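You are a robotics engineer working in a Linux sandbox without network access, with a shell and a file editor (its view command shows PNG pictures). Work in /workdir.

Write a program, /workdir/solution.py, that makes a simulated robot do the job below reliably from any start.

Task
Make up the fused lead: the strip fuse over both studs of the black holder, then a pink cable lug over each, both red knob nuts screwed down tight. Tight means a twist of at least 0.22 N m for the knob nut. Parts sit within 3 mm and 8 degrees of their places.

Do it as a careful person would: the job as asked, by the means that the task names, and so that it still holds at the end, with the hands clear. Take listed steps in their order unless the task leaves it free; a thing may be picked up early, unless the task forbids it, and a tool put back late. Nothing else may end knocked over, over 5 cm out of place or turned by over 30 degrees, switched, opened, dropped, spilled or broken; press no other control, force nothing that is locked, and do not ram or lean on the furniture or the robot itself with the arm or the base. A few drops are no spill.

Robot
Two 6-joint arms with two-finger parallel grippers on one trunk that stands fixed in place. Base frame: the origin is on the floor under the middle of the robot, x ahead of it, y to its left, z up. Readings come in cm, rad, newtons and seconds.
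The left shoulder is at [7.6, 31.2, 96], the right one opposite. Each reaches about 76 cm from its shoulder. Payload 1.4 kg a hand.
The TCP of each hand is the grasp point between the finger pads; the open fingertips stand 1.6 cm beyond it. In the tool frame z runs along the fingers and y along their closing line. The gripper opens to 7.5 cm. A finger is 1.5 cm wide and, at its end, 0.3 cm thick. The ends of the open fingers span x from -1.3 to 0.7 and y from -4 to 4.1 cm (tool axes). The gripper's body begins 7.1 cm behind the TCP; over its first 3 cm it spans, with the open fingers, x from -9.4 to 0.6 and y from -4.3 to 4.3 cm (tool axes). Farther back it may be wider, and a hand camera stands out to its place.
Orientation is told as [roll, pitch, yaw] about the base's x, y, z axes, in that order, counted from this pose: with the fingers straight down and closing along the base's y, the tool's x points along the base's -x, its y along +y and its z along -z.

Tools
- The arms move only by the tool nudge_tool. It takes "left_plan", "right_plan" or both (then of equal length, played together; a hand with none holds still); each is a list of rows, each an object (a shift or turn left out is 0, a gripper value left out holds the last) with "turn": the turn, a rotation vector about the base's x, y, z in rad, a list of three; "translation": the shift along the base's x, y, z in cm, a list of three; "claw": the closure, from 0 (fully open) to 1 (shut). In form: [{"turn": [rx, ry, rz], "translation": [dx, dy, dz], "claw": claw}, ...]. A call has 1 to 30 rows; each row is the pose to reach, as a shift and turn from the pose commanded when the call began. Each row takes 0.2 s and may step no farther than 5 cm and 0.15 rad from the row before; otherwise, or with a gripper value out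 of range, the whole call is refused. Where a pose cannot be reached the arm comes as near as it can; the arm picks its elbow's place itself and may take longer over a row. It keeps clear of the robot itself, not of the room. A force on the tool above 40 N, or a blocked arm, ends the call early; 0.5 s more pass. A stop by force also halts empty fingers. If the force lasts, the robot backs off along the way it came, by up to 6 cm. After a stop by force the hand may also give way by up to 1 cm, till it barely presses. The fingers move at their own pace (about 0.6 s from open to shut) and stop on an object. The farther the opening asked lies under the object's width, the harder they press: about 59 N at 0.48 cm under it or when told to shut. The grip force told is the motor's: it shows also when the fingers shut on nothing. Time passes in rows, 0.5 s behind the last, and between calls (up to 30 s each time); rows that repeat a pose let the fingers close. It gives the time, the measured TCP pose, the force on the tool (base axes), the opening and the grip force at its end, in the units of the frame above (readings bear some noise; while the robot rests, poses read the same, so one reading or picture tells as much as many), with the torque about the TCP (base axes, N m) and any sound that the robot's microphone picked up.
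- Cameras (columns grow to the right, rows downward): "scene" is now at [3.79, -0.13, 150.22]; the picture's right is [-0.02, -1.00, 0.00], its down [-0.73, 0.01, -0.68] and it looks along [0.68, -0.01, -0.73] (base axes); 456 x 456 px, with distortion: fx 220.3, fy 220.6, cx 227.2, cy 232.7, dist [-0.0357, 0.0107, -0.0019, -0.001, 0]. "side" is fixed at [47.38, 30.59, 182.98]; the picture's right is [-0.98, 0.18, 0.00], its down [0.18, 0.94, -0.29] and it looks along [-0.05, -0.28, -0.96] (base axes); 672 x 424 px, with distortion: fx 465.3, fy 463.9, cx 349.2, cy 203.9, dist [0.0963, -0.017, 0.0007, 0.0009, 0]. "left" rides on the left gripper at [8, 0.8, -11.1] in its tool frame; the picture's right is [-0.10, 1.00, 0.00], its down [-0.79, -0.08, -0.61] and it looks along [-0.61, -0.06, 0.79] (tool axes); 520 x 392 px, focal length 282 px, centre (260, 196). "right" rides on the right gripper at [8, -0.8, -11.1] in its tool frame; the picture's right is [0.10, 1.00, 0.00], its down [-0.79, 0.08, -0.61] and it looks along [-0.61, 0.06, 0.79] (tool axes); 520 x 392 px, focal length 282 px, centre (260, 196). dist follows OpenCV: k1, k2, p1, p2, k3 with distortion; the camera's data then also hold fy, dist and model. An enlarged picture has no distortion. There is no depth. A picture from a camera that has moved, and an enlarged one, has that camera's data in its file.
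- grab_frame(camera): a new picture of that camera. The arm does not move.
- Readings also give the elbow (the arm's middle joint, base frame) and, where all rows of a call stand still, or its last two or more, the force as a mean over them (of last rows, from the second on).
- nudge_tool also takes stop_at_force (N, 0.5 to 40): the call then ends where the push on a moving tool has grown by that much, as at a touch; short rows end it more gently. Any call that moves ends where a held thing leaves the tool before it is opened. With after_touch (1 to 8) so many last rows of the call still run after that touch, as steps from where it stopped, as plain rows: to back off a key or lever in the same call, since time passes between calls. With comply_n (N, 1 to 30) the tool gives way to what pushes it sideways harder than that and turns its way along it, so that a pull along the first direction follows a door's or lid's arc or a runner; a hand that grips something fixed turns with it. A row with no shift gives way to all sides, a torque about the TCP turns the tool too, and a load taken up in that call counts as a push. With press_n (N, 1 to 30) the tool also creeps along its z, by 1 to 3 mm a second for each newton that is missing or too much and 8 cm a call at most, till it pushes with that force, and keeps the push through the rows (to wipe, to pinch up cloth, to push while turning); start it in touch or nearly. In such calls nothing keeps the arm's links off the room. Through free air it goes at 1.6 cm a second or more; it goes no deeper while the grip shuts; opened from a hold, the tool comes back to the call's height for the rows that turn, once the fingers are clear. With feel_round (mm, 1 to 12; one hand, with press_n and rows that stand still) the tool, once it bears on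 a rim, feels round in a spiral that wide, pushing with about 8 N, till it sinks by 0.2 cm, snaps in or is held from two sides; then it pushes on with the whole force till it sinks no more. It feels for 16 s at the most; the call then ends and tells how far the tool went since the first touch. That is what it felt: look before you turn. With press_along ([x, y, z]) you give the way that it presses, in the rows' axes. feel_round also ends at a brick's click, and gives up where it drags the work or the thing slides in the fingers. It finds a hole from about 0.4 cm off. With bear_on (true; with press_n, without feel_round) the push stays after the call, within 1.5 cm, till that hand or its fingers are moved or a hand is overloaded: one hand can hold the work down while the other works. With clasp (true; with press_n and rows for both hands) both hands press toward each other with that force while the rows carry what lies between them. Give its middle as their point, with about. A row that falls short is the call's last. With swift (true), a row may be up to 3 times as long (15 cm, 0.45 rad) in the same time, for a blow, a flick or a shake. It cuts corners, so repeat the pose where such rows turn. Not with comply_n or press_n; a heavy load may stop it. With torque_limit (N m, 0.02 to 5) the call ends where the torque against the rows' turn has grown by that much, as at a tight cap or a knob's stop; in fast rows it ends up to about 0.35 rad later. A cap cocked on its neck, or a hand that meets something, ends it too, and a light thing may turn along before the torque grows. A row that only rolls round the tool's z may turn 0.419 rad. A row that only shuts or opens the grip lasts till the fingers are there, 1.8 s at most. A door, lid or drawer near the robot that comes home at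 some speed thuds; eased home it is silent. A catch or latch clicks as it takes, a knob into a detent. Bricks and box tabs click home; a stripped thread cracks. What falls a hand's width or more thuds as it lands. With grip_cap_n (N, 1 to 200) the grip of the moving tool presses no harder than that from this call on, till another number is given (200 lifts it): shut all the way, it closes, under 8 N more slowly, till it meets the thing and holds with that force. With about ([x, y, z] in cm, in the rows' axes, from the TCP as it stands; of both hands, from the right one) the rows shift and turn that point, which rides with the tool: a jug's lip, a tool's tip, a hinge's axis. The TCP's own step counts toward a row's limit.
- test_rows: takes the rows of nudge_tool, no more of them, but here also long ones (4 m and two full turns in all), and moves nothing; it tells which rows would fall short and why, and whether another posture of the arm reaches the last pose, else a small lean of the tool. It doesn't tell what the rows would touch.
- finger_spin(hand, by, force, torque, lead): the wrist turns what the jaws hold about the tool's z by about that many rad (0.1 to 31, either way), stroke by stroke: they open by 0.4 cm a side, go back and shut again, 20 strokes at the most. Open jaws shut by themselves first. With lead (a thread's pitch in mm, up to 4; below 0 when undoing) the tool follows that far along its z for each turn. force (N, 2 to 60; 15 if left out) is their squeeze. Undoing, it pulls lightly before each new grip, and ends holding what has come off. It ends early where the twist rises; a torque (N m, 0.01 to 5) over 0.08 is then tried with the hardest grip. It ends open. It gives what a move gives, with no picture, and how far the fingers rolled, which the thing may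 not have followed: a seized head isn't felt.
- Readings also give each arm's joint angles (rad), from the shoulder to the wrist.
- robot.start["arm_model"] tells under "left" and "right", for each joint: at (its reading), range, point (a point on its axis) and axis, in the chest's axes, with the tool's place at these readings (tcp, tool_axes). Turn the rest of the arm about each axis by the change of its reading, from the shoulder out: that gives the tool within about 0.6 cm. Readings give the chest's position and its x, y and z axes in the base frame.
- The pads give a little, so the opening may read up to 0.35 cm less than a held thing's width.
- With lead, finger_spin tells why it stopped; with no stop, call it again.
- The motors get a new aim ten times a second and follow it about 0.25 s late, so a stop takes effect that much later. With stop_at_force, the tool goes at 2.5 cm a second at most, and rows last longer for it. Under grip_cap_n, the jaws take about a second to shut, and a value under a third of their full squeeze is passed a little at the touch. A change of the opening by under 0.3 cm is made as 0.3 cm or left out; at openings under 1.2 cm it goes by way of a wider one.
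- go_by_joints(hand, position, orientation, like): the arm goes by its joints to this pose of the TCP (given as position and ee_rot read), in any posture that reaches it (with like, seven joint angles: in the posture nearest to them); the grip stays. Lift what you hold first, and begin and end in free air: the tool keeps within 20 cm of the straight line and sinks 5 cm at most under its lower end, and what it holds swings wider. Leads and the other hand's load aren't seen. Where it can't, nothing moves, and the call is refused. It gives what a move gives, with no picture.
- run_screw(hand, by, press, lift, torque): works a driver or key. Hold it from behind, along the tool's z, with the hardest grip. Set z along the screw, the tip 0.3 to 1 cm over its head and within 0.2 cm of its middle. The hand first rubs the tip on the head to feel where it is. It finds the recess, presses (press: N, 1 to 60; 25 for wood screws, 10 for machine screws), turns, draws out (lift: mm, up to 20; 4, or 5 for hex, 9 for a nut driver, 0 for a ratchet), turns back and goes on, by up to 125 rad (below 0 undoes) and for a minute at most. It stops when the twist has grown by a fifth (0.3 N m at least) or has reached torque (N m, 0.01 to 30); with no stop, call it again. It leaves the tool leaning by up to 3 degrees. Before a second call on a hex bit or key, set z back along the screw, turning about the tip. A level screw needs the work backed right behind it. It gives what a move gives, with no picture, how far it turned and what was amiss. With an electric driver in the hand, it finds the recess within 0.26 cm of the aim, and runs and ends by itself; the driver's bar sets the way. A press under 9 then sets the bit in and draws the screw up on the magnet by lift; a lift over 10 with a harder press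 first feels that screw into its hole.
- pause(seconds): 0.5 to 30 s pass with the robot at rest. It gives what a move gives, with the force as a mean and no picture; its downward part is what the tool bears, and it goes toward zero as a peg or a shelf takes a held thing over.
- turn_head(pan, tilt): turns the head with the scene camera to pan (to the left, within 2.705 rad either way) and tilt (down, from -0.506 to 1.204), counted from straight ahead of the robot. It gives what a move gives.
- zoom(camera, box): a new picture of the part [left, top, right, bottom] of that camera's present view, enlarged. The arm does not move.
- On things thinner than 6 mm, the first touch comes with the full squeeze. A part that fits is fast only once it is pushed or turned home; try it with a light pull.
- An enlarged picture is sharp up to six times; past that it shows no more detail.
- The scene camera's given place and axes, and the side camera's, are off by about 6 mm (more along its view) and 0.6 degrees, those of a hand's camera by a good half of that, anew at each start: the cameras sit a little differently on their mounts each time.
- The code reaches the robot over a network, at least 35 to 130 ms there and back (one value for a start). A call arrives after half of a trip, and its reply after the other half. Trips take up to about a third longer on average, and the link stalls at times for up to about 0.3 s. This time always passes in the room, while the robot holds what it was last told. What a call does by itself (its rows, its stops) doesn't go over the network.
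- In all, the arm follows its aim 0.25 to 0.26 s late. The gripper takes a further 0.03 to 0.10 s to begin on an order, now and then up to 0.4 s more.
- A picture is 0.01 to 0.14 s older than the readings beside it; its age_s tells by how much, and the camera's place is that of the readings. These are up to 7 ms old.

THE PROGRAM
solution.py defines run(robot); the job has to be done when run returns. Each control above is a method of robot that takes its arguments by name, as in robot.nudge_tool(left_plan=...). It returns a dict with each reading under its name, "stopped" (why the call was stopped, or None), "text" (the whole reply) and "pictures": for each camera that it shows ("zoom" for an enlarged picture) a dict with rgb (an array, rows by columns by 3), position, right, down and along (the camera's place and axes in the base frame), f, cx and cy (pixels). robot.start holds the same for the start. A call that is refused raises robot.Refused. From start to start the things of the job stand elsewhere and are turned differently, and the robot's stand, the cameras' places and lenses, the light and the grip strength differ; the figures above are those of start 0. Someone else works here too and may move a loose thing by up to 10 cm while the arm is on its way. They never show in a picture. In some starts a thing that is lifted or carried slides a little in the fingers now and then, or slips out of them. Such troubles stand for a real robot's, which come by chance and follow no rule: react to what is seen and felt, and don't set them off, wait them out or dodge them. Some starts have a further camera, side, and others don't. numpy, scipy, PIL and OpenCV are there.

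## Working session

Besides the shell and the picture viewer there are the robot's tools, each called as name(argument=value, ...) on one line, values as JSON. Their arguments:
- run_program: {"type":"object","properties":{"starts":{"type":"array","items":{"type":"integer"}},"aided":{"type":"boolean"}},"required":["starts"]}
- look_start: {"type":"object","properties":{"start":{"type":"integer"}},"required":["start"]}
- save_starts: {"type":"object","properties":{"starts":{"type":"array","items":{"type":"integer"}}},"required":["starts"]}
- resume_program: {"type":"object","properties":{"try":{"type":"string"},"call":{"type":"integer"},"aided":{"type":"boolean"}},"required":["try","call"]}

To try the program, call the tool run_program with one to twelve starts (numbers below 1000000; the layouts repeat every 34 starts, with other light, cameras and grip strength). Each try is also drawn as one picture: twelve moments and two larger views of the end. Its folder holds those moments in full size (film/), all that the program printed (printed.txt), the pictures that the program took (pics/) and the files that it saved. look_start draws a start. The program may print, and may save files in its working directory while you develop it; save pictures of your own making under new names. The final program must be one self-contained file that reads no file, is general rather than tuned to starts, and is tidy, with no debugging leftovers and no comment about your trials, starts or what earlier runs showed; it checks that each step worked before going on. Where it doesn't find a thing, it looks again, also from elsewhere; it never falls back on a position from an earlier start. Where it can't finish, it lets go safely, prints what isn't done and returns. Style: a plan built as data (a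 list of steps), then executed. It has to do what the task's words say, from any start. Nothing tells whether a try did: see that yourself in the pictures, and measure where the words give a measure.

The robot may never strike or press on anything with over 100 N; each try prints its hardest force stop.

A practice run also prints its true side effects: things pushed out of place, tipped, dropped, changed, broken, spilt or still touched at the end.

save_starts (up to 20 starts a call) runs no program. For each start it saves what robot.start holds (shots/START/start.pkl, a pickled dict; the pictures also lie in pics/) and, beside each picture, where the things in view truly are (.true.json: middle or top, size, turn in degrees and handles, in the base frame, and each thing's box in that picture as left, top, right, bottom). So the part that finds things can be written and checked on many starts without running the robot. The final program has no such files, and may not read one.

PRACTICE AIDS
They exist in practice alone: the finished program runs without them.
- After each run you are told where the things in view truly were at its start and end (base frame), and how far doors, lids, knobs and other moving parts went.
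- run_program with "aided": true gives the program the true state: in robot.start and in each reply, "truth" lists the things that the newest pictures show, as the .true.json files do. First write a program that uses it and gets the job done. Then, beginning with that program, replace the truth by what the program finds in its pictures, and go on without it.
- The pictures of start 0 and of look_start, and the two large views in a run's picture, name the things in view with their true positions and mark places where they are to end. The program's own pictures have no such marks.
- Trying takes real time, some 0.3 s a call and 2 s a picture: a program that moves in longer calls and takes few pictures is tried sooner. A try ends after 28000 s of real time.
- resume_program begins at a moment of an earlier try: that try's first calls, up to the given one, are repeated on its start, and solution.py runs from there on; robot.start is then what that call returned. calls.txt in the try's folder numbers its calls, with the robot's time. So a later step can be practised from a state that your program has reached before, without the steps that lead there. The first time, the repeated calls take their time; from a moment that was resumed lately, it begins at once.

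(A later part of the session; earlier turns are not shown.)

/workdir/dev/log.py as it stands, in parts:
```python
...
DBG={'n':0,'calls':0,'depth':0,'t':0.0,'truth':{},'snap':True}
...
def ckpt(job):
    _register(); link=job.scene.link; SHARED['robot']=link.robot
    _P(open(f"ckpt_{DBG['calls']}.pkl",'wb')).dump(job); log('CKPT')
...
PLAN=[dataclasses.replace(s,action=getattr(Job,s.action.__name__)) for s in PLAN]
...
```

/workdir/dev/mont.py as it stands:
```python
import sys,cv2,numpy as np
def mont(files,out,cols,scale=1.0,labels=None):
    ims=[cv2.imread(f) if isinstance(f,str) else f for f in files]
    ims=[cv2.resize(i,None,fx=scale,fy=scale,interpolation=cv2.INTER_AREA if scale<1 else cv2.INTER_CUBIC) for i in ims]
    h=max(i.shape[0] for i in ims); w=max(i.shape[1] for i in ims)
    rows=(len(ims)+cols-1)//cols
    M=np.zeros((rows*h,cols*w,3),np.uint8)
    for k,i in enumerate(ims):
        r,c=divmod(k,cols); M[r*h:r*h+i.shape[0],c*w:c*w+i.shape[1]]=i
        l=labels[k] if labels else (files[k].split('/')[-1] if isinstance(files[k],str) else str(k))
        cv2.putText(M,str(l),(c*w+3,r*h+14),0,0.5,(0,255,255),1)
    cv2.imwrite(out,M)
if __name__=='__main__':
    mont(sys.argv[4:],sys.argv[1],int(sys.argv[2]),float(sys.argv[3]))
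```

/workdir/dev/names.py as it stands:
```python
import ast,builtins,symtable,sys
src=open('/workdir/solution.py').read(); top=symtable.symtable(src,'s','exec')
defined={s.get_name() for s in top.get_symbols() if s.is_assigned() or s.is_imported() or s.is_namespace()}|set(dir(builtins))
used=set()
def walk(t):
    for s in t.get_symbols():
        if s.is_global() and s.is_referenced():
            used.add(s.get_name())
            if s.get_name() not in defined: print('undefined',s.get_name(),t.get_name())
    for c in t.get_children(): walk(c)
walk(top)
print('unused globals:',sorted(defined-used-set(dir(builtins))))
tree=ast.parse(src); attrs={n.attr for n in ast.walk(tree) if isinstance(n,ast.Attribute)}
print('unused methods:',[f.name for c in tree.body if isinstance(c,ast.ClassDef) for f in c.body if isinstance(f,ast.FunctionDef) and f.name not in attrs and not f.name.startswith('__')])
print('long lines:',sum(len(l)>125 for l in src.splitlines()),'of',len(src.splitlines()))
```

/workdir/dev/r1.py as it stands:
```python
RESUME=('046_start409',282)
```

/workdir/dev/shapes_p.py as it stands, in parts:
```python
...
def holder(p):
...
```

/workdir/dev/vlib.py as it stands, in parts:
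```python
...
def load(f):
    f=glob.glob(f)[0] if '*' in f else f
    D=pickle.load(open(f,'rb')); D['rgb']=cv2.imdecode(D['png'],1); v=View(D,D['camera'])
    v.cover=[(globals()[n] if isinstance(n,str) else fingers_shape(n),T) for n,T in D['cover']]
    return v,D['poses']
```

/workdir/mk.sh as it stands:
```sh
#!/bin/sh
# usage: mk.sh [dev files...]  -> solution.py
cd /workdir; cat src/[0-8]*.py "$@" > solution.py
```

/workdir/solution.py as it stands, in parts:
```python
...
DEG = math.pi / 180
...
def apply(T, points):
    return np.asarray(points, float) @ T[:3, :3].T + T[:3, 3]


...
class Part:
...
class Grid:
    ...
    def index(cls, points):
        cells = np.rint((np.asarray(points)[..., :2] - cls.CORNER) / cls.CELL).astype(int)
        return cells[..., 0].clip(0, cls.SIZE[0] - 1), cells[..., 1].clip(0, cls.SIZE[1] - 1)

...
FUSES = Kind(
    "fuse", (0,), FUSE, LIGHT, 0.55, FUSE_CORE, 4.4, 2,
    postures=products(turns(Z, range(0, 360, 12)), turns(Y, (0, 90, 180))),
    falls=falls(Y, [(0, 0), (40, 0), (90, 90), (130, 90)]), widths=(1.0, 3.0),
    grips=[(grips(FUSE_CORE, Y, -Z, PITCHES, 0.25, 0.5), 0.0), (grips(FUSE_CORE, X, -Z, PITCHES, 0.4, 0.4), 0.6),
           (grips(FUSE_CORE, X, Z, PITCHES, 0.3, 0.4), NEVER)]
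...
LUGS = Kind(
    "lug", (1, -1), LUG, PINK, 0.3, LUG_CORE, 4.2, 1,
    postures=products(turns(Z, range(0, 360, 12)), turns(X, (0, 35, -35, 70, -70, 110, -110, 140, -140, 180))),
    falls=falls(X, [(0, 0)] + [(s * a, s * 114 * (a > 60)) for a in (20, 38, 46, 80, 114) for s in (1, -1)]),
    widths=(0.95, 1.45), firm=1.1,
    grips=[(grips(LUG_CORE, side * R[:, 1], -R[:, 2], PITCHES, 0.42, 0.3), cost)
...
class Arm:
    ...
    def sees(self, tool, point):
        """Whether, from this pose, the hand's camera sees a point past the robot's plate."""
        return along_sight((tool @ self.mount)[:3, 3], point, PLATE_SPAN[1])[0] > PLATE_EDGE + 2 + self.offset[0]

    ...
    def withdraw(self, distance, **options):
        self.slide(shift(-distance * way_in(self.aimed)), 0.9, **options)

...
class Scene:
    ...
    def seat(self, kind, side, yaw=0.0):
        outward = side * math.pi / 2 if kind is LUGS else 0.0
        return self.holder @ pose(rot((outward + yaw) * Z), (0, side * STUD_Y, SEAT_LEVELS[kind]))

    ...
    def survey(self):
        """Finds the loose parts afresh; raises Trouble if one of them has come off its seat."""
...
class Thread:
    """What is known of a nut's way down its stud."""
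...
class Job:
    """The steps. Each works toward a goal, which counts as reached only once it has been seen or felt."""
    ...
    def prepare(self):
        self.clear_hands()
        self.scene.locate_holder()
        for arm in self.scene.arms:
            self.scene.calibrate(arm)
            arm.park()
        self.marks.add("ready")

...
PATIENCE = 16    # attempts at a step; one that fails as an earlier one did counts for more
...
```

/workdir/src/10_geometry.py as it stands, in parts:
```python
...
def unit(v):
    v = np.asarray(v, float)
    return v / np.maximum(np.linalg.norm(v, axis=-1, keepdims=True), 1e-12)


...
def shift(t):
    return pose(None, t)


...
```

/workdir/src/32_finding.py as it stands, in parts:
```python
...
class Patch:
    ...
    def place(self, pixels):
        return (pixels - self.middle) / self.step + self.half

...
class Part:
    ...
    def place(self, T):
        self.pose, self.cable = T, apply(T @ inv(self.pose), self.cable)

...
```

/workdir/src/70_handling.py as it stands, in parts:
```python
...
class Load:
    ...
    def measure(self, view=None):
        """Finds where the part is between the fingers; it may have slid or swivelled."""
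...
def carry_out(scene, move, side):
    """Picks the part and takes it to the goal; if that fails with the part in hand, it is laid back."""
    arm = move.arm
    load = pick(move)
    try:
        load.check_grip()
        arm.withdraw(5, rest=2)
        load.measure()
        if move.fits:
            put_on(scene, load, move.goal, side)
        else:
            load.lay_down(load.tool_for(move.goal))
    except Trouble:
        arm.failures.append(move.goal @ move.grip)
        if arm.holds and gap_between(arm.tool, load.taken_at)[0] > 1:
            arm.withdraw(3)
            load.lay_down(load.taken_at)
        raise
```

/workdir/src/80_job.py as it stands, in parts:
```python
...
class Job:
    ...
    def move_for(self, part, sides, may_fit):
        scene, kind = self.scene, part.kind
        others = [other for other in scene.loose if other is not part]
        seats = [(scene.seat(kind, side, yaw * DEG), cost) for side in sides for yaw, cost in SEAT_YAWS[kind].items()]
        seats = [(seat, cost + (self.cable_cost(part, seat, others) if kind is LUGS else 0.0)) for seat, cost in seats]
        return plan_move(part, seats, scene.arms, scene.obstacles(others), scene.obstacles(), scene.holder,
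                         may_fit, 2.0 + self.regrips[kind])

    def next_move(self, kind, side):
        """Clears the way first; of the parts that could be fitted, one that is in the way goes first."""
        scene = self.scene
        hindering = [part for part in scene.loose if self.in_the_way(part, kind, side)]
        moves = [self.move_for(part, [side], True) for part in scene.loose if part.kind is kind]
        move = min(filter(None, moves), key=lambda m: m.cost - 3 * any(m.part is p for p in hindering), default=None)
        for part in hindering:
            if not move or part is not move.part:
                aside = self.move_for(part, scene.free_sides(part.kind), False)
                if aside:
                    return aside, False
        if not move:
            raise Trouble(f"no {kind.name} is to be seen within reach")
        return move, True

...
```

```bash
cd /workdir && python3 - <<'E'
p='src/70_handling.py'; s=open(p).read()
s=s.replace('''        arm.withdraw(5, rest=2)
        load.measure()
''','''        arm.withdraw(5, rest=2)
        if not arm.sees(arm.tool, apply(load.pose, load.kind.core)):
            arm.withdraw(3.5, rest=2)
        load.measure()
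'''); open(p,'w').write(s)
E
cat > dev/r6.py <<'E'
def _prep(job):
    Job.prepare(job); s=job.scene; eye=np.array([4.,0,150])
    s.seated[FUSES,0]=Part(FUSES,s.seat(FUSES,0),.9,eye)
    for side in (1,-1): s.seated[LUGS,side]=Part(LUGS,s.seat(LUGS,side,50*DEG),.8,eye)
    job.threads[1]=Thread(strokes=1); DBG['scene']=s; s.survey()
PLAN[0]=dataclasses.replace(PLAN[0],action=_prep); PLAN=PLAN[:6]; PATIENCE=4
_nm=Job.next_move
def _nm2(job,*a): ckpt(job); return _nm(job,*a)
Job.next_move=_nm2
_run2=run
class _Rb:
    def __init__(s,r):
        s._r=r; s.start=dict(r.pause(seconds=0.5)); s.start['truth']=[]
        s.start['pictures']={h:r.grab_frame(camera=h)['pictures'][h] for h in('left','right')}
    def __getattr__(s,k): return getattr(s._r,k)
def run(robot): _run2(_Rb(robot))
E
./mk.sh dev/log.py dev/r6.py
```

```text
(no output)
```

resume_program(try="053_start588", call=263, aided=true)

```text
start 588: the program ran to its end; ended at 680 s after 91 calls; force stops 0; side effects: none; picture: runs/054_start588/film.png
truly, at the start (base frame, cm): strip fuse middle [39.5, -22.0, 80.9], turned -90.0 degrees; crimped ring lug middle [27.7, -4.4, 80.1], turned -2.0 degrees; crimped ring lug middle [42.9, 10.0, 80.0], turned 113.0 degrees; knob nut middle [17.5, -10.8, 79.3], turned 95.0 degrees; knob nut middle [29.7, 11.9, 80.6], turned 153.0 degrees; short power cable middle [32.7, -10.8, 79.9]; short power cable middle [38.5, 20.1, 79.9]; strip fuse holder middle [37.5, -3.0, 81.3], turned -90.0 degrees; fused lead pallet middle [32.0, -3.0, 79.1], turned -90.0 degrees; screwdriver bit middle [54.5, 32.9, 80.2], turned to -0.0 degrees (shut 0.0, open 360.0); torque ring middle [55.0, 28.8, 80.2], turned to -0.0 degrees (shut -60.0, open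 60.0); power board middle [59.9, 52.5, 82.0], turned -87.0 degrees; aluminium chassis plate middle [62.0, 50.5, 82.7], turned -87.0 degrees; screwdriver cord middle [63.6, -21.8, 78.5]; air screwdriver bit middle [60.5, 30.1, 78.8], turned to -0.0 degrees (shut 0.0, open 360.0); screwdriver trigger middle [58.1, 23.7, 80.2], turned to -0.0 degrees (shut 0.0, open 6.0)
truly, at the end (base frame, cm): strip fuse middle [37.5, -3.0, 82.2], turned -92.0 degrees; crimped ring lug middle [36.1, 1.3, 82.5], turned 137.0 degrees; crimped ring lug middle [38.9, -7.1, 82.4], turned -41.0 degrees; knob nut middle [17.4, -11.1, 79.3], turned 99.0 degrees; knob nut middle [37.5, 0.1, 84.1], turned -100.0 degrees
truly, parts that move: screwdriver bit turns from 0 (shut) to 360 (open) degrees: -0 at the start, -0 to -0 on the way, -0 at the end; torque ring turns from -60 (shut) to 60 (open) degrees: -0 at the start, -0 to -0 on the way, -0 at the end; air screwdriver bit turns from 0 (shut) to 360 (open) degrees: -0 at the start, -0 to -0 on the way, -0 at the end; screwdriver trigger turns from 0 (shut) to 6 (open) degrees: -0 at the start, -0 to -0 on the way, -0 at the end; direction switch slides from 0 (shut) to 9 (open) mm: 0 at the start, 0 to 0 on the way, 0 at the end
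Trying to start a nut on the right stud: no nut is to be seen within reach.
Trying to start a nut on the right stud: no nut is to be seen within reach.
Trying to start a nut on the right stud: no nut is to be seen within reach.
Not done: start a nut on the right stud.
[calls 88 time 680 real 164]
```

```bash
cd /workdir/runs; grep -v "find_holder\|settle\|off_seat" 054_start588/log.txt | cut -c1-190 | head -70
```

```text
   0      0 prepare []
   0      0   clear_hands []
   7    485   locate_holder -> [38.28 -3.2  79.4 ] y0 t0
   7    485   calibrate left
  11    495   calibrate -> slant[2.2  1.96 1.23] off[ 1.22  0.4  -0.01] mount[  7.77   0.36 -10.62]
  12    502   calibrate right
  16    512   calibrate -> slant[-3.33  4.97  2.27] off[ 1.43 -1.6  -0.27] mount[  7.54  -0.39 -10.99]
  17    518 survey 
  20    518   best_fit -> d003 nut [38.28 -0.15 82.66] y20 t0 tr0.79
  20    518   best_fit -> d004 lug [38.27 -0.15 82.18] y140 t5 tr0.77
  21    518   best_fit -> d005 nut [38.28 -6.21 82.16] y22 t0 tr0.14
  21    518   best_fit -> d006 lug [38.33 -6.25 81.98] y-40 t14 tr0.85
  21    518   best_fit -> d007 lug [38.33 -6.26 82.  ] y-40 t16 tr0.80
  22    518   best_fit -> d008 lug [38.3  -6.27 82.  ] y-40 t15 tr0.88
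  23    518   best_fit -> d009 lug [38.16 -0.05 82.22] y139 t9 tr0.69
  23    518 truth F[37.5,-3.0,82.2]y-92t0 L[36.1,1.3,82.5]y137t16 L[38.9,-7.1,82.4]y-41t16 N[17.4,-11.1,79.3]y99t90 N[37.5,0.1,84.1]y-100t0
  23    518 survey -> loose [] seated [('fuse', 0), ('lug', 1), ('nut', 1), ('lug', -1)]
  23    518 CKPT
  23    518 fit ['nut', -1]
  23    518   survey 
  26    518     best_fit -> d010 nut [38.28 -0.15 82.66] y21 t0 tr0.79
  26    518     best_fit -> d011 lug [38.27 -0.15 82.17] y140 t5 tr0.77
  27    518     best_fit -> d012 nut [38.28 -6.2  82.17] y22 t0 tr0.15
  27    518     best_fit -> d013 lug [38.33 -6.25 81.98] y-40 t14 tr0.85
  27    518     best_fit -> d014 lug [38.33 -6.26 82.  ] y-40 t16 tr0.80
  28    518     best_fit -> d015 lug [38.31 -6.27 82.  ] y-40 t16 tr0.88
  29    518     best_fit -> d016 lug [38.16 -0.05 82.22] y139 t9 tr0.69
  29    518   truth F[37.5,-3.0,82.2]y-92t0 L[36.1,1.3,82.5]y137t16 L[38.9,-7.1,82.4]y-41t16 N[17.4,-11.1,79.3]y99t90 N[37.5,0.1,84.1]y-100t0
  29    518   survey -> loose [] seated [('fuse', 0), ('lug', 1), ('nut', 1), ('lug', -1)]
  29    518   search nut
  41    567     best_fit -> d017 nut [ 16.01 -13.93  79.34] y99 t92 tr0.86 ERR[-0.99 -2.44 -0.01] true y99 t90
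  42    572   CKPT
  42    572   TROUBLE in next_move : no nut is to be seen within reach
  42    572 clear_hands []
  44    574 CKPT
  44    574 fit ['nut', -1]
  44    574   survey 
  47    574     best_fit -> d018 nut [38.28 -0.15 82.66] y21 t0 tr0.79 ERR[-0.01 -0.05 -0.24] true y-100 t0
  47    574     best_fit -> d019 lug [38.27 -0.15 82.18] y140 t5 tr0.77 ERR[ 0.01 -0.1   0.13] true y137 t16
  48    574     best_fit -> d020 nut [38.28 -6.2  82.17] y23 t0 tr0.14 ERR[-0.   -6.11 -0.73] true y-100 t0
  48    574     best_fit -> d021 lug [38.34 -6.25 81.98] y-40 t14 tr0.85 ERR[ 0.11 -0.08 -0.18] true y-41 t16
  48    574     best_fit -> d022 lug [38.33 -6.26 82.  ] y-40 t16 tr0.80 ERR[ 0.12 -0.07 -0.18] true y-41 t16
  49    574     best_fit -> d023 lug [38.31 -6.27 82.01] y-41 t16 tr0.88 ERR[ 0.09 -0.09 -0.16] true y-41 t16
  50    574     best_fit -> d024 lug [38.16 -0.05 82.22] y139 t9 tr0.68 ERR[-0.09  0.05  0.07] true y137 t16
  50    574   truth F[37.5,-3.0,82.2]y-92t0 L[36.1,1.3,82.5]y137t16 L[38.9,-7.1,82.4]y-41t16 N[17.4,-11.1,79.3]y99t90 N[37.5,0.1,84.1]y-100t0
  50    574   survey -> loose [] seated [('fuse', 0), ('lug', 1), ('nut', 1), ('lug', -1)]
  50    574   search nut
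  62    619     best_fit -> d025 nut [ 16.   -13.87  79.34] y99 t92 tr0.87 ERR[-1.   -2.37 -0.  ] true y99 t90
  63    624   CKPT
  63    624   TROUBLE in next_move : no nut is to be seen within reach
  63    624 clear_hands []
  65    626 CKPT
  65    626 fit ['nut', -1]
  65    626   survey 
  68    626     best_fit -> d026 nut [38.28 -0.15 82.66] y20 t0 tr0.79 ERR[-0.   -0.05 -0.24] true y-100 t0
  68    626     best_fit -> d027 lug [38.27 -0.15 82.18] y140 t5 tr0.77 ERR[ 0.01 -0.1   0.13] true y137 t16
  69    626     best_fit -> d028 nut [38.28 -6.2  82.16] y24 t0 tr0.14 ERR[ 0.   -6.1  -0.74] true y-100 t0
  69    626     best_fit -> d029 lug [38.34 -6.25 81.98] y-40 t14 tr0.85 ERR[ 0.11 -0.08 -0.18] true y-41 t16
  69    626     best_fit -> d030 lug [38.33 -6.26 82.  ] y-40 t16 tr0.80 ERR[ 0.12 -0.07 -0.18] true y-41 t16
  70    626     best_fit -> d031 lug [38.3  -6.27 82.01] y-40 t15 tr0.88 ERR[ 0.08 -0.09 -0.16] true y-41 t16
  71    626     best_fit -> d032 lug [38.16 -0.05 82.22] y139 t9 tr0.69 ERR[-0.09  0.05  0.06] true y137 t16
  71    626   truth F[37.5,-3.0,82.2]y-92t0 L[36.1,1.3,82.5]y137t16 L[38.9,-7.1,82.4]y-41t16 N[17.4,-11.1,79.3]y99t90 N[37.5,0.1,84.1]y-100t0
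  71    626   survey -> loose [] seated [('fuse', 0), ('lug', 1), ('nut', 1), ('lug', -1)]
  71    626   search nut
  83    671     best_fit -> d033 nut [ 16.   -13.87  79.35] y99 t92 tr0.86 ERR[-1.   -2.38 -0.  ] true y99 t90
  84    676   CKPT
  84    676   TROUBLE in next_move : no nut is to be seen within reach
  84    676 clear_hands []
  86    678 clear_hands []
  88    680 truth F[37.5,-3.0,82.2]y-92t0 L[36.1,1.3,82.5]y137t16 L[38.9,-7.1,82.4]y-41t16 N[17.4,-11.1,79.3]y99t90 N[37.5,0.1,84.1]y-100t0
```

```bash
cd /workdir && python3 - <<'E'
p='src/80_job.py'; s=open(p).read()
s=s.replace('''    def next_move(self, kind, side):''','''    def first_move(self, part, side):
        """A far view tells a place only roughly, so a part that seems just out of reach is still worth a visit."""
        for _ in range(4):
            move = self.move_for(part, [side], True)
            if move:
                return move
            part.place(shift(0.6 * unit((self.scene.holder[:3, 3] - part.core) * (1, 1, 0))) @ part.pose)
        return None

    def next_move(self, kind, side):''')
s=s.replace("moves = [self.move_for(part, [side], True) for part in scene.loose if part.kind is kind]","moves = [self.first_move(part, side) for part in scene.loose if part.kind is kind]")
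open(p,'w').write(s)
E
echo "RESUME=('054_start588',23); PLAN=PLAN[:6]; PATIENCE=8" > dev/r1.py; ./mk.sh dev/log.py dev/r1.py; sed -n 287,291p runs/054_start588/calls.txt
```

```text
287 518.8 s zoom
288 520.5 s zoom
289 521.2 s zoom
290 522.2 s zoom
291 522.3 s zoom
```

resume_program(try="054_start588", call=289, aided=true)

```text
start 588: the program ran to its end; ended at 925 s after 157 calls; force stops 1, the hardest at 40 N; side effects: none; picture: runs/055_start588/film.png
truly, at the start (base frame, cm): strip fuse middle [39.5, -22.0, 80.9], turned -90.0 degrees; crimped ring lug middle [27.7, -4.4, 80.1], turned -2.0 degrees; crimped ring lug middle [42.9, 10.0, 80.0], turned 113.0 degrees; knob nut middle [17.5, -10.8, 79.3], turned 95.0 degrees; knob nut middle [29.7, 11.9, 80.6], turned 153.0 degrees; short power cable middle [32.7, -10.8, 79.9]; short power cable middle [38.5, 20.1, 79.9]; strip fuse holder middle [37.5, -3.0, 81.3], turned -90.0 degrees; fused lead pallet middle [32.0, -3.0, 79.1], turned -90.0 degrees; screwdriver bit middle [54.5, 32.9, 80.2], turned to -0.0 degrees (shut 0.0, open 360.0); torque ring middle [55.0, 28.8, 80.2], turned to -0.0 degrees (shut -60.0, open 60.0); power board middle [59.9, 52.5, 82.0], turned -87.0 degrees; aluminium chassis plate middle [62.0, 50.5, 82.7], turned -87.0 degrees; screwdriver cord middle [63.6, -21.8, 78.5]; air screwdriver bit middle [60.5, 30.1, 78.8], turned to -0.0 degrees (shut 0.0, open 360.0); screwdriver trigger middle [58.1, 23.7, 80.2], turned to -0.0 degrees (shut 0.0, open 6.0)
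truly, at the end (base frame, cm): strip fuse middle [37.5, -3.0, 82.2], turned -92.0 degrees; crimped ring lug middle [36.1, 1.3, 82.5], turned 137.0 degrees; crimped ring lug middle [38.9, -7.1, 82.4], turned -41.0 degrees; knob nut middle [17.3, -11.3, 79.3], turned 95.0 degrees; knob nut middle [37.5, 0.1, 84.1], turned -100.0 degrees
truly, parts that move: screwdriver bit turns from 0 (shut) to 360 (open) degrees: -0 at the start, -0 to -0 on the way, -0 at the end; torque ring turns from -60 (shut) to 60 (open) degrees: -0 at the start, -0 to -0 on the way, -0 at the end; air screwdriver bit turns from 0 (shut) to 360 (open) degrees: -0 at the start, -0 to -0 on the way, -0 at the end; screwdriver trigger turns from 0 (shut) to 6 (open) degrees: -0 at the start, -0 to -0 on the way, -0 at the end
Trying to start a nut on the right stud: the left arm was stopped: stopped in row 1 (left hand): the force on the tool passed its limit at 40 N (the readings are from after the stop); the commanded pose is now the measured one.
Trying to start a nut on the right stud: the nut lies out of reach.
Trying to start a nut on the right stud: the nut lies out of reach.
Trying to start a nut on the right stud: the nut lies out of reach.
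Trying to start a nut on the right stud: the nut lies out of reach.
Not done: start a nut on the right stud.
[calls 180 time 925 real 297]
```

```bash
cd /workdir/runs; grep -v "find_holder\|settle\|off_seat\| lug \[\|CKPT" 055_start588/log.txt | cut -c1-190 | head -50
```

```text
  23      0 fit ['nut', -1]
  23      0   survey 
  26      0     best_fit -> d001 nut [38.28 -0.15 82.65] y21 t0 tr0.79
  27      0     best_fit -> d003 nut [38.28 -6.22 82.16] y23 t0 tr0.14
  29      0   truth F[37.5,-3.0,82.2]y-92t0 L[36.1,1.3,82.5]y137t16 L[38.9,-7.1,82.4]y-41t16 N[17.4,-11.1,79.3]y99t90 N[37.5,0.1,84.1]y-100t0
  29      0   survey -> loose [] seated [('fuse', 0), ('lug', 1), ('nut', 1), ('lug', -1)]
  29      0   search nut
  41    566     best_fit -> d008 nut [ 16.02 -13.9   79.34] y99 t92 tr0.88 ERR[-0.98 -2.41 -0.01] true y99 t90
  42    570   next_move -> nut left from [ 19.09 -13.15  80.43] lean13 side6 x11body REST [30.37 12.96 81.81] lean9 side-0 x60body c11.4 r0.00
  42    570   approach nut left from [ 19.09 -13.15  80.43] lean13 side6 x11body REST [30.37 12.96 81.81] lean9 side-0 x60body c11.4 r0.00
  45    583     best_fit -> d009 nut [ 18.98 -11.11  79.59] y-81 t85 tr0.88 ERR[-0.37 -0.03  0.4 ] true y99 t90
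  46    585   approach -> skew [0. 0. 0.]
  46    585   go_to_part -> nut left from [ 18.79 -11.39  80.83] lean12 side11 x10body REST [29.56 11.57 81.87] lean0 side0 x-120body c11.4 r0.00
  46    585   pick 
  57    605     reach_for -> short 0.39
  58    606     STOP nudge_tool stopped in row 1 (left hand): the force on the tool passed its limit at 40 N (the readings are from after the stop); the commanded pose is now the measured on
  58    606     TROUBLE in pick : the left arm was stopped: stopped in row 1 (left hand): the force on the tool passed its limit at 40 N (the readings are from after the stop); the commanded
  58    606 clear_hands []
  64    620 fit ['nut', -1]
  64    620   survey 
  67    620     best_fit -> d010 nut [38.28 -0.15 82.66] y21 t0 tr0.79 ERR[-0.   -0.06 -0.24] true y-100 t0
  68    620     best_fit -> d012 nut [38.28 -6.21 82.17] y21 t0 tr0.14 ERR[ 0.   -6.11 -0.73] true y-100 t0
  70    620   truth F[37.5,-3.0,82.2]y-92t0 L[36.1,1.3,82.5]y137t16 L[38.9,-7.1,82.4]y-41t16 N[17.3,-11.3,79.3]y95t90 N[37.5,0.1,84.1]y-100t0
  70    620   survey -> loose [] seated [('fuse', 0), ('lug', 1), ('nut', 1), ('lug', -1)]
  70    620   search nut
  82    665     best_fit -> d017 nut [ 19.25 -13.53  78.86] y-84 t81 tr0.82 ERR[-0.01 -2.19 -0.25] true y95 t90
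  83    669   next_move -> nut right from [ 19.12 -13.7   80.17] lean12 side7 x7body REST [29.57 -9.96 81.87] lean0 side0 x120body c11.0 r0.04
  83    669   approach nut right from [ 19.12 -13.7   80.17] lean12 side7 x7body REST [29.57 -9.96 81.87] lean0 side0 x120body c11.0 r0.04
  85    676     best_fit -> d018 nut [ 18.87 -12.21  78.5 ] y-85 t81 tr0.83 ERR[-0.39 -0.85 -0.61] true y95 t90
  86    679   approach -> skew [-0.33  1.21  0.  ]
  86    679   TROUBLE in go_to_part : the nut lies out of reach
  86    679 clear_hands []
  91    690 fit ['nut', -1]
  91    690   survey 
  94    690     best_fit -> d019 nut [38.28 -0.15 82.65] y20 t0 tr0.79 ERR[-0.   -0.05 -0.25] true y-100 t0
  95    690     best_fit -> d021 nut [38.28 -6.21 82.16] y23 t0 tr0.14 ERR[-0.   -6.12 -0.74] true y-100 t0
  97    690   truth F[37.5,-3.0,82.2]y-92t0 L[36.1,1.3,82.5]y137t16 L[38.9,-7.1,82.4]y-41t16 N[17.3,-11.3,79.3]y95t90 N[37.5,0.1,84.1]y-100t0
  97    690   survey -> loose [] seated [('fuse', 0), ('lug', 1), ('nut', 1), ('lug', -1)]
  97    690   search nut
 109    735     best_fit -> d026 nut [ 19.27 -13.5   78.86] y-84 t81 tr0.82 ERR[ 0.01 -2.15 -0.25] true y95 t90
 110    739   next_move -> nut right from [ 19.13 -13.64  80.13] lean11 side6 x7body REST [29.57 -9.96 81.87] lean0 side0 x120body c10.8 r0.00
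 110    739   approach nut right from [ 19.13 -13.64  80.13] lean11 side6 x7body REST [29.57 -9.96 81.87] lean0 side0 x120body c10.8 r0.00
 112    746     best_fit -> d027 nut [ 18.91 -12.18  78.57] y-84 t80 tr0.79 ERR[-0.34 -0.83 -0.53] true y95 t90
 113    749   approach -> skew [-0.32  1.22  0.  ]
 113    749   approach nut left from [ 18.79 -12.35  79.91] lean12 side7 x7body REST [29.56 11.57 81.87] lean0 side0 x-120body c13.6 r0.07
 117    765     best_fit -> d028 nut [ 18.92 -11.31  78.98] y-80 t83 tr0.77 ERR[-0.34 -0.03 -0.18] true y95 t90
 118    768   approach -> skew [-0.35  2.11  0.  ]
 118    768   TROUBLE in go_to_part : the nut lies out of reach
 118    768 clear_hands []
 124    783 fit ['nut', -1]
```

```bash
cd /workdir; cd runs/055_start588; python3 ../../dev/mont.py /workdir/m588b.png 4 0.65 d008_nut.jpg d009_nut.jpg d017_nut.jpg d018_nut.jpg; grep -n "" log.txt | sed -n '/ pick *$/,/STOP/p' | cut -c1-120 | head -9; sed -n 308,328p calls.txt | awk '{printf "%s %s %s | ", $1,$2,$NF}'; cd ..; for d in $(ls -d *_start* | awk -F start '$2%34==10'); do [ -f $d/log.txt ] && echo $d && grep -A14 -E "go_to_part -> nut.*from \[ ?(1[0-9]|20)\." $d/log.txt | grep -E "go_to_part|reach_for|pick ->|STOP|measure" | cut -c1-130; done 2>/dev/null | tail -32
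```

```text
21:  46    585   pick 
22:  51    594     settle -> left miss [ 0.2  -0.05 -0.03] 0.2
23:  55    601     settle -> left miss [ 0.09 -0.17  0.36] 0.6
24:  57    605     settle -> left miss [0.15 0.03 0.08] 0.2
25:  57    605     reach_for -> short 0.39
26:  58    606     STOP nudge_tool stopped in row 1 (left hand): the force on the tool passed its limit at 40 N (the rea
308 570.5 nudge_tool | 309 580.7 nudge_tool | 310 583.4 nudge_tool | 311 583.4 zoom | 312 584.8 nudge_tool | 313 587.1 nudge_tool | 314 588.3 nudge_tool | 315 590.5 nudge_tool | 316 591.9 nudge_tool | 317 594.1 nudge_tool | 318 595.3 nudge_tool | 319 597.5 nudge_tool | 320 598.9 nudge_tool | 321 601.1 nudge_tool | 322 602.5 nudge_tool | 323 604.7 nudge_tool | 324 605.6 nudge_tool | 325 606.8 nudge_tool | 326 608.9 nudge_tool | 327 615.5 nudge_tool | 328 617.9 nudge_tool |  219    406   pick -> gap 2.57 f 60.4
 220    409   STOP nudge_tool stopped in row 8 (right hand): the held thing left the tool; the commanded pose is now the measured 
 220    409   TROUBLE in fit : the right arm was stopped: stopped in row 8 (right hand): the held thing left the tool; the command
 352    755   go_to_part -> nut right from [ 17.42 -11.67  80.17] lean14 side10 x5body REST [28.64 -1.95 82.04] lean30 side-30 x90
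 363    774     reach_for -> short 0.46
 364    776   pick -> gap 1.16 f 59.8
 395    852   go_to_part -> nut left from [ 17.7  -11.1   80.81] lean20 side-18 x4body REST [28.5  11.43 81.96] lean0 side0 x-120b
 406    872     reach_for -> short 0.36
 407    873   pick -> gap 1.42 f 59.7
 408    875   STOP nudge_tool stopped in row 7 (left hand): the held thing left the tool; the commanded pose is now the measured o
 408    875   TROUBLE in fit : the left arm was stopped: stopped in row 7 (left hand): the held thing left the tool; the commanded
 427    907   go_to_part -> nut right from [ 18.37 -11.62  80.6 ] lean31 side9 x2body REST [ 28.13 -10.49  82.71] lean30 side-30 x
 436    923     reach_for -> short 0.01
 437    925   pick -> gap 0.0 f 45.8
 467   1000   go_to_part -> nut left from [ 17.55 -10.89  80.15] lean10 side-0 x2body REST [29.95 13.88 81.87] lean0 side0 x60body
 478   1020     reach_for -> short 0.35
 479   1022   pick -> gap 1.39 f 59.9
 481   1024   measure -> gap 1.39 slip [-0.01 -0.01 -0.01] [ 1.05 -0.07 -0.03]
040_start248
 248    434   go_to_part -> nut right from [ 16.7  -11.22  79.77] lean8 side4 x6body REST [ 29.17 -20.41  81.87] lean0 side0 x-60b
 259    453     reach_for -> short 0.49
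 260    454   pick -> gap 2.7 f 60.1
 262    457   measure -> gap 2.7 slip [-0.01  0.82 -0.36] [ 4.6  -4.65 24.36]
049_start486
050_start486
051_start486
054_start588
055_start588
  46    585   go_to_part -> nut left from [ 18.79 -11.39  80.83] lean12 side11 x10body REST [29.56 11.57 81.87] lean0 side0 x-120b
  57    605     reach_for -> short 0.39
  58    606     STOP nudge_tool stopped in row 1 (left hand): the force on the tool passed its limit at 40 N (the readings are fro
  58    606     TROUBLE in pick : the left arm was stopped: stopped in row 1 (left hand): the force on the tool passed its limit a
```

View /workdir/m588b.png

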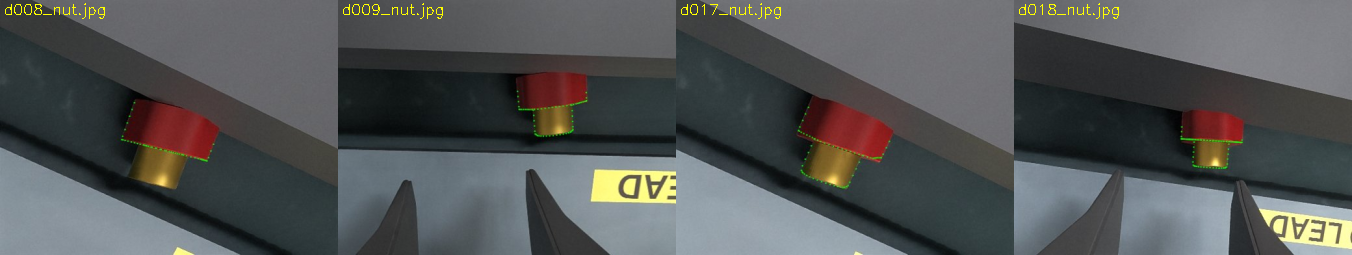

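```bash
cd /workdir && python3 - <<'E'
p='src/80_job.py'; s=open(p).read()
old=s[s.index('    def first_move'):s.index('    def next_move')]
s=s.replace(old,'''    def first_move(self, part, side):
        """A far view tells a pose only roughly, so a part that seems just out of reach is still worth a visit."""
        seen, inward = part.pose, unit((self.scene.holder[:3, 3] - part.core) * (1, 1, 0))
        for distance in (0, 0.6, 1.2, 1.8):
            part.place(shift(distance * inward) @ seen)
            move = self.move_for(part, [side], True)
            if move:
                return move
        part.place(seen)
        return None

''')
open(p,'w').write(s)
E
./mk.sh && python3 dev/names.py && python3 -c "import solution" && cp solution.py bak/solution_clean_056.py && cp -r src bak/src_056 && diff bak/solution_clean_053.py solution.py | grep -c '^[<>]'
```

```text
unused globals: ['BUSH_CORE', 'run']
unused methods: []
long lines: 0 of 2185
15
```

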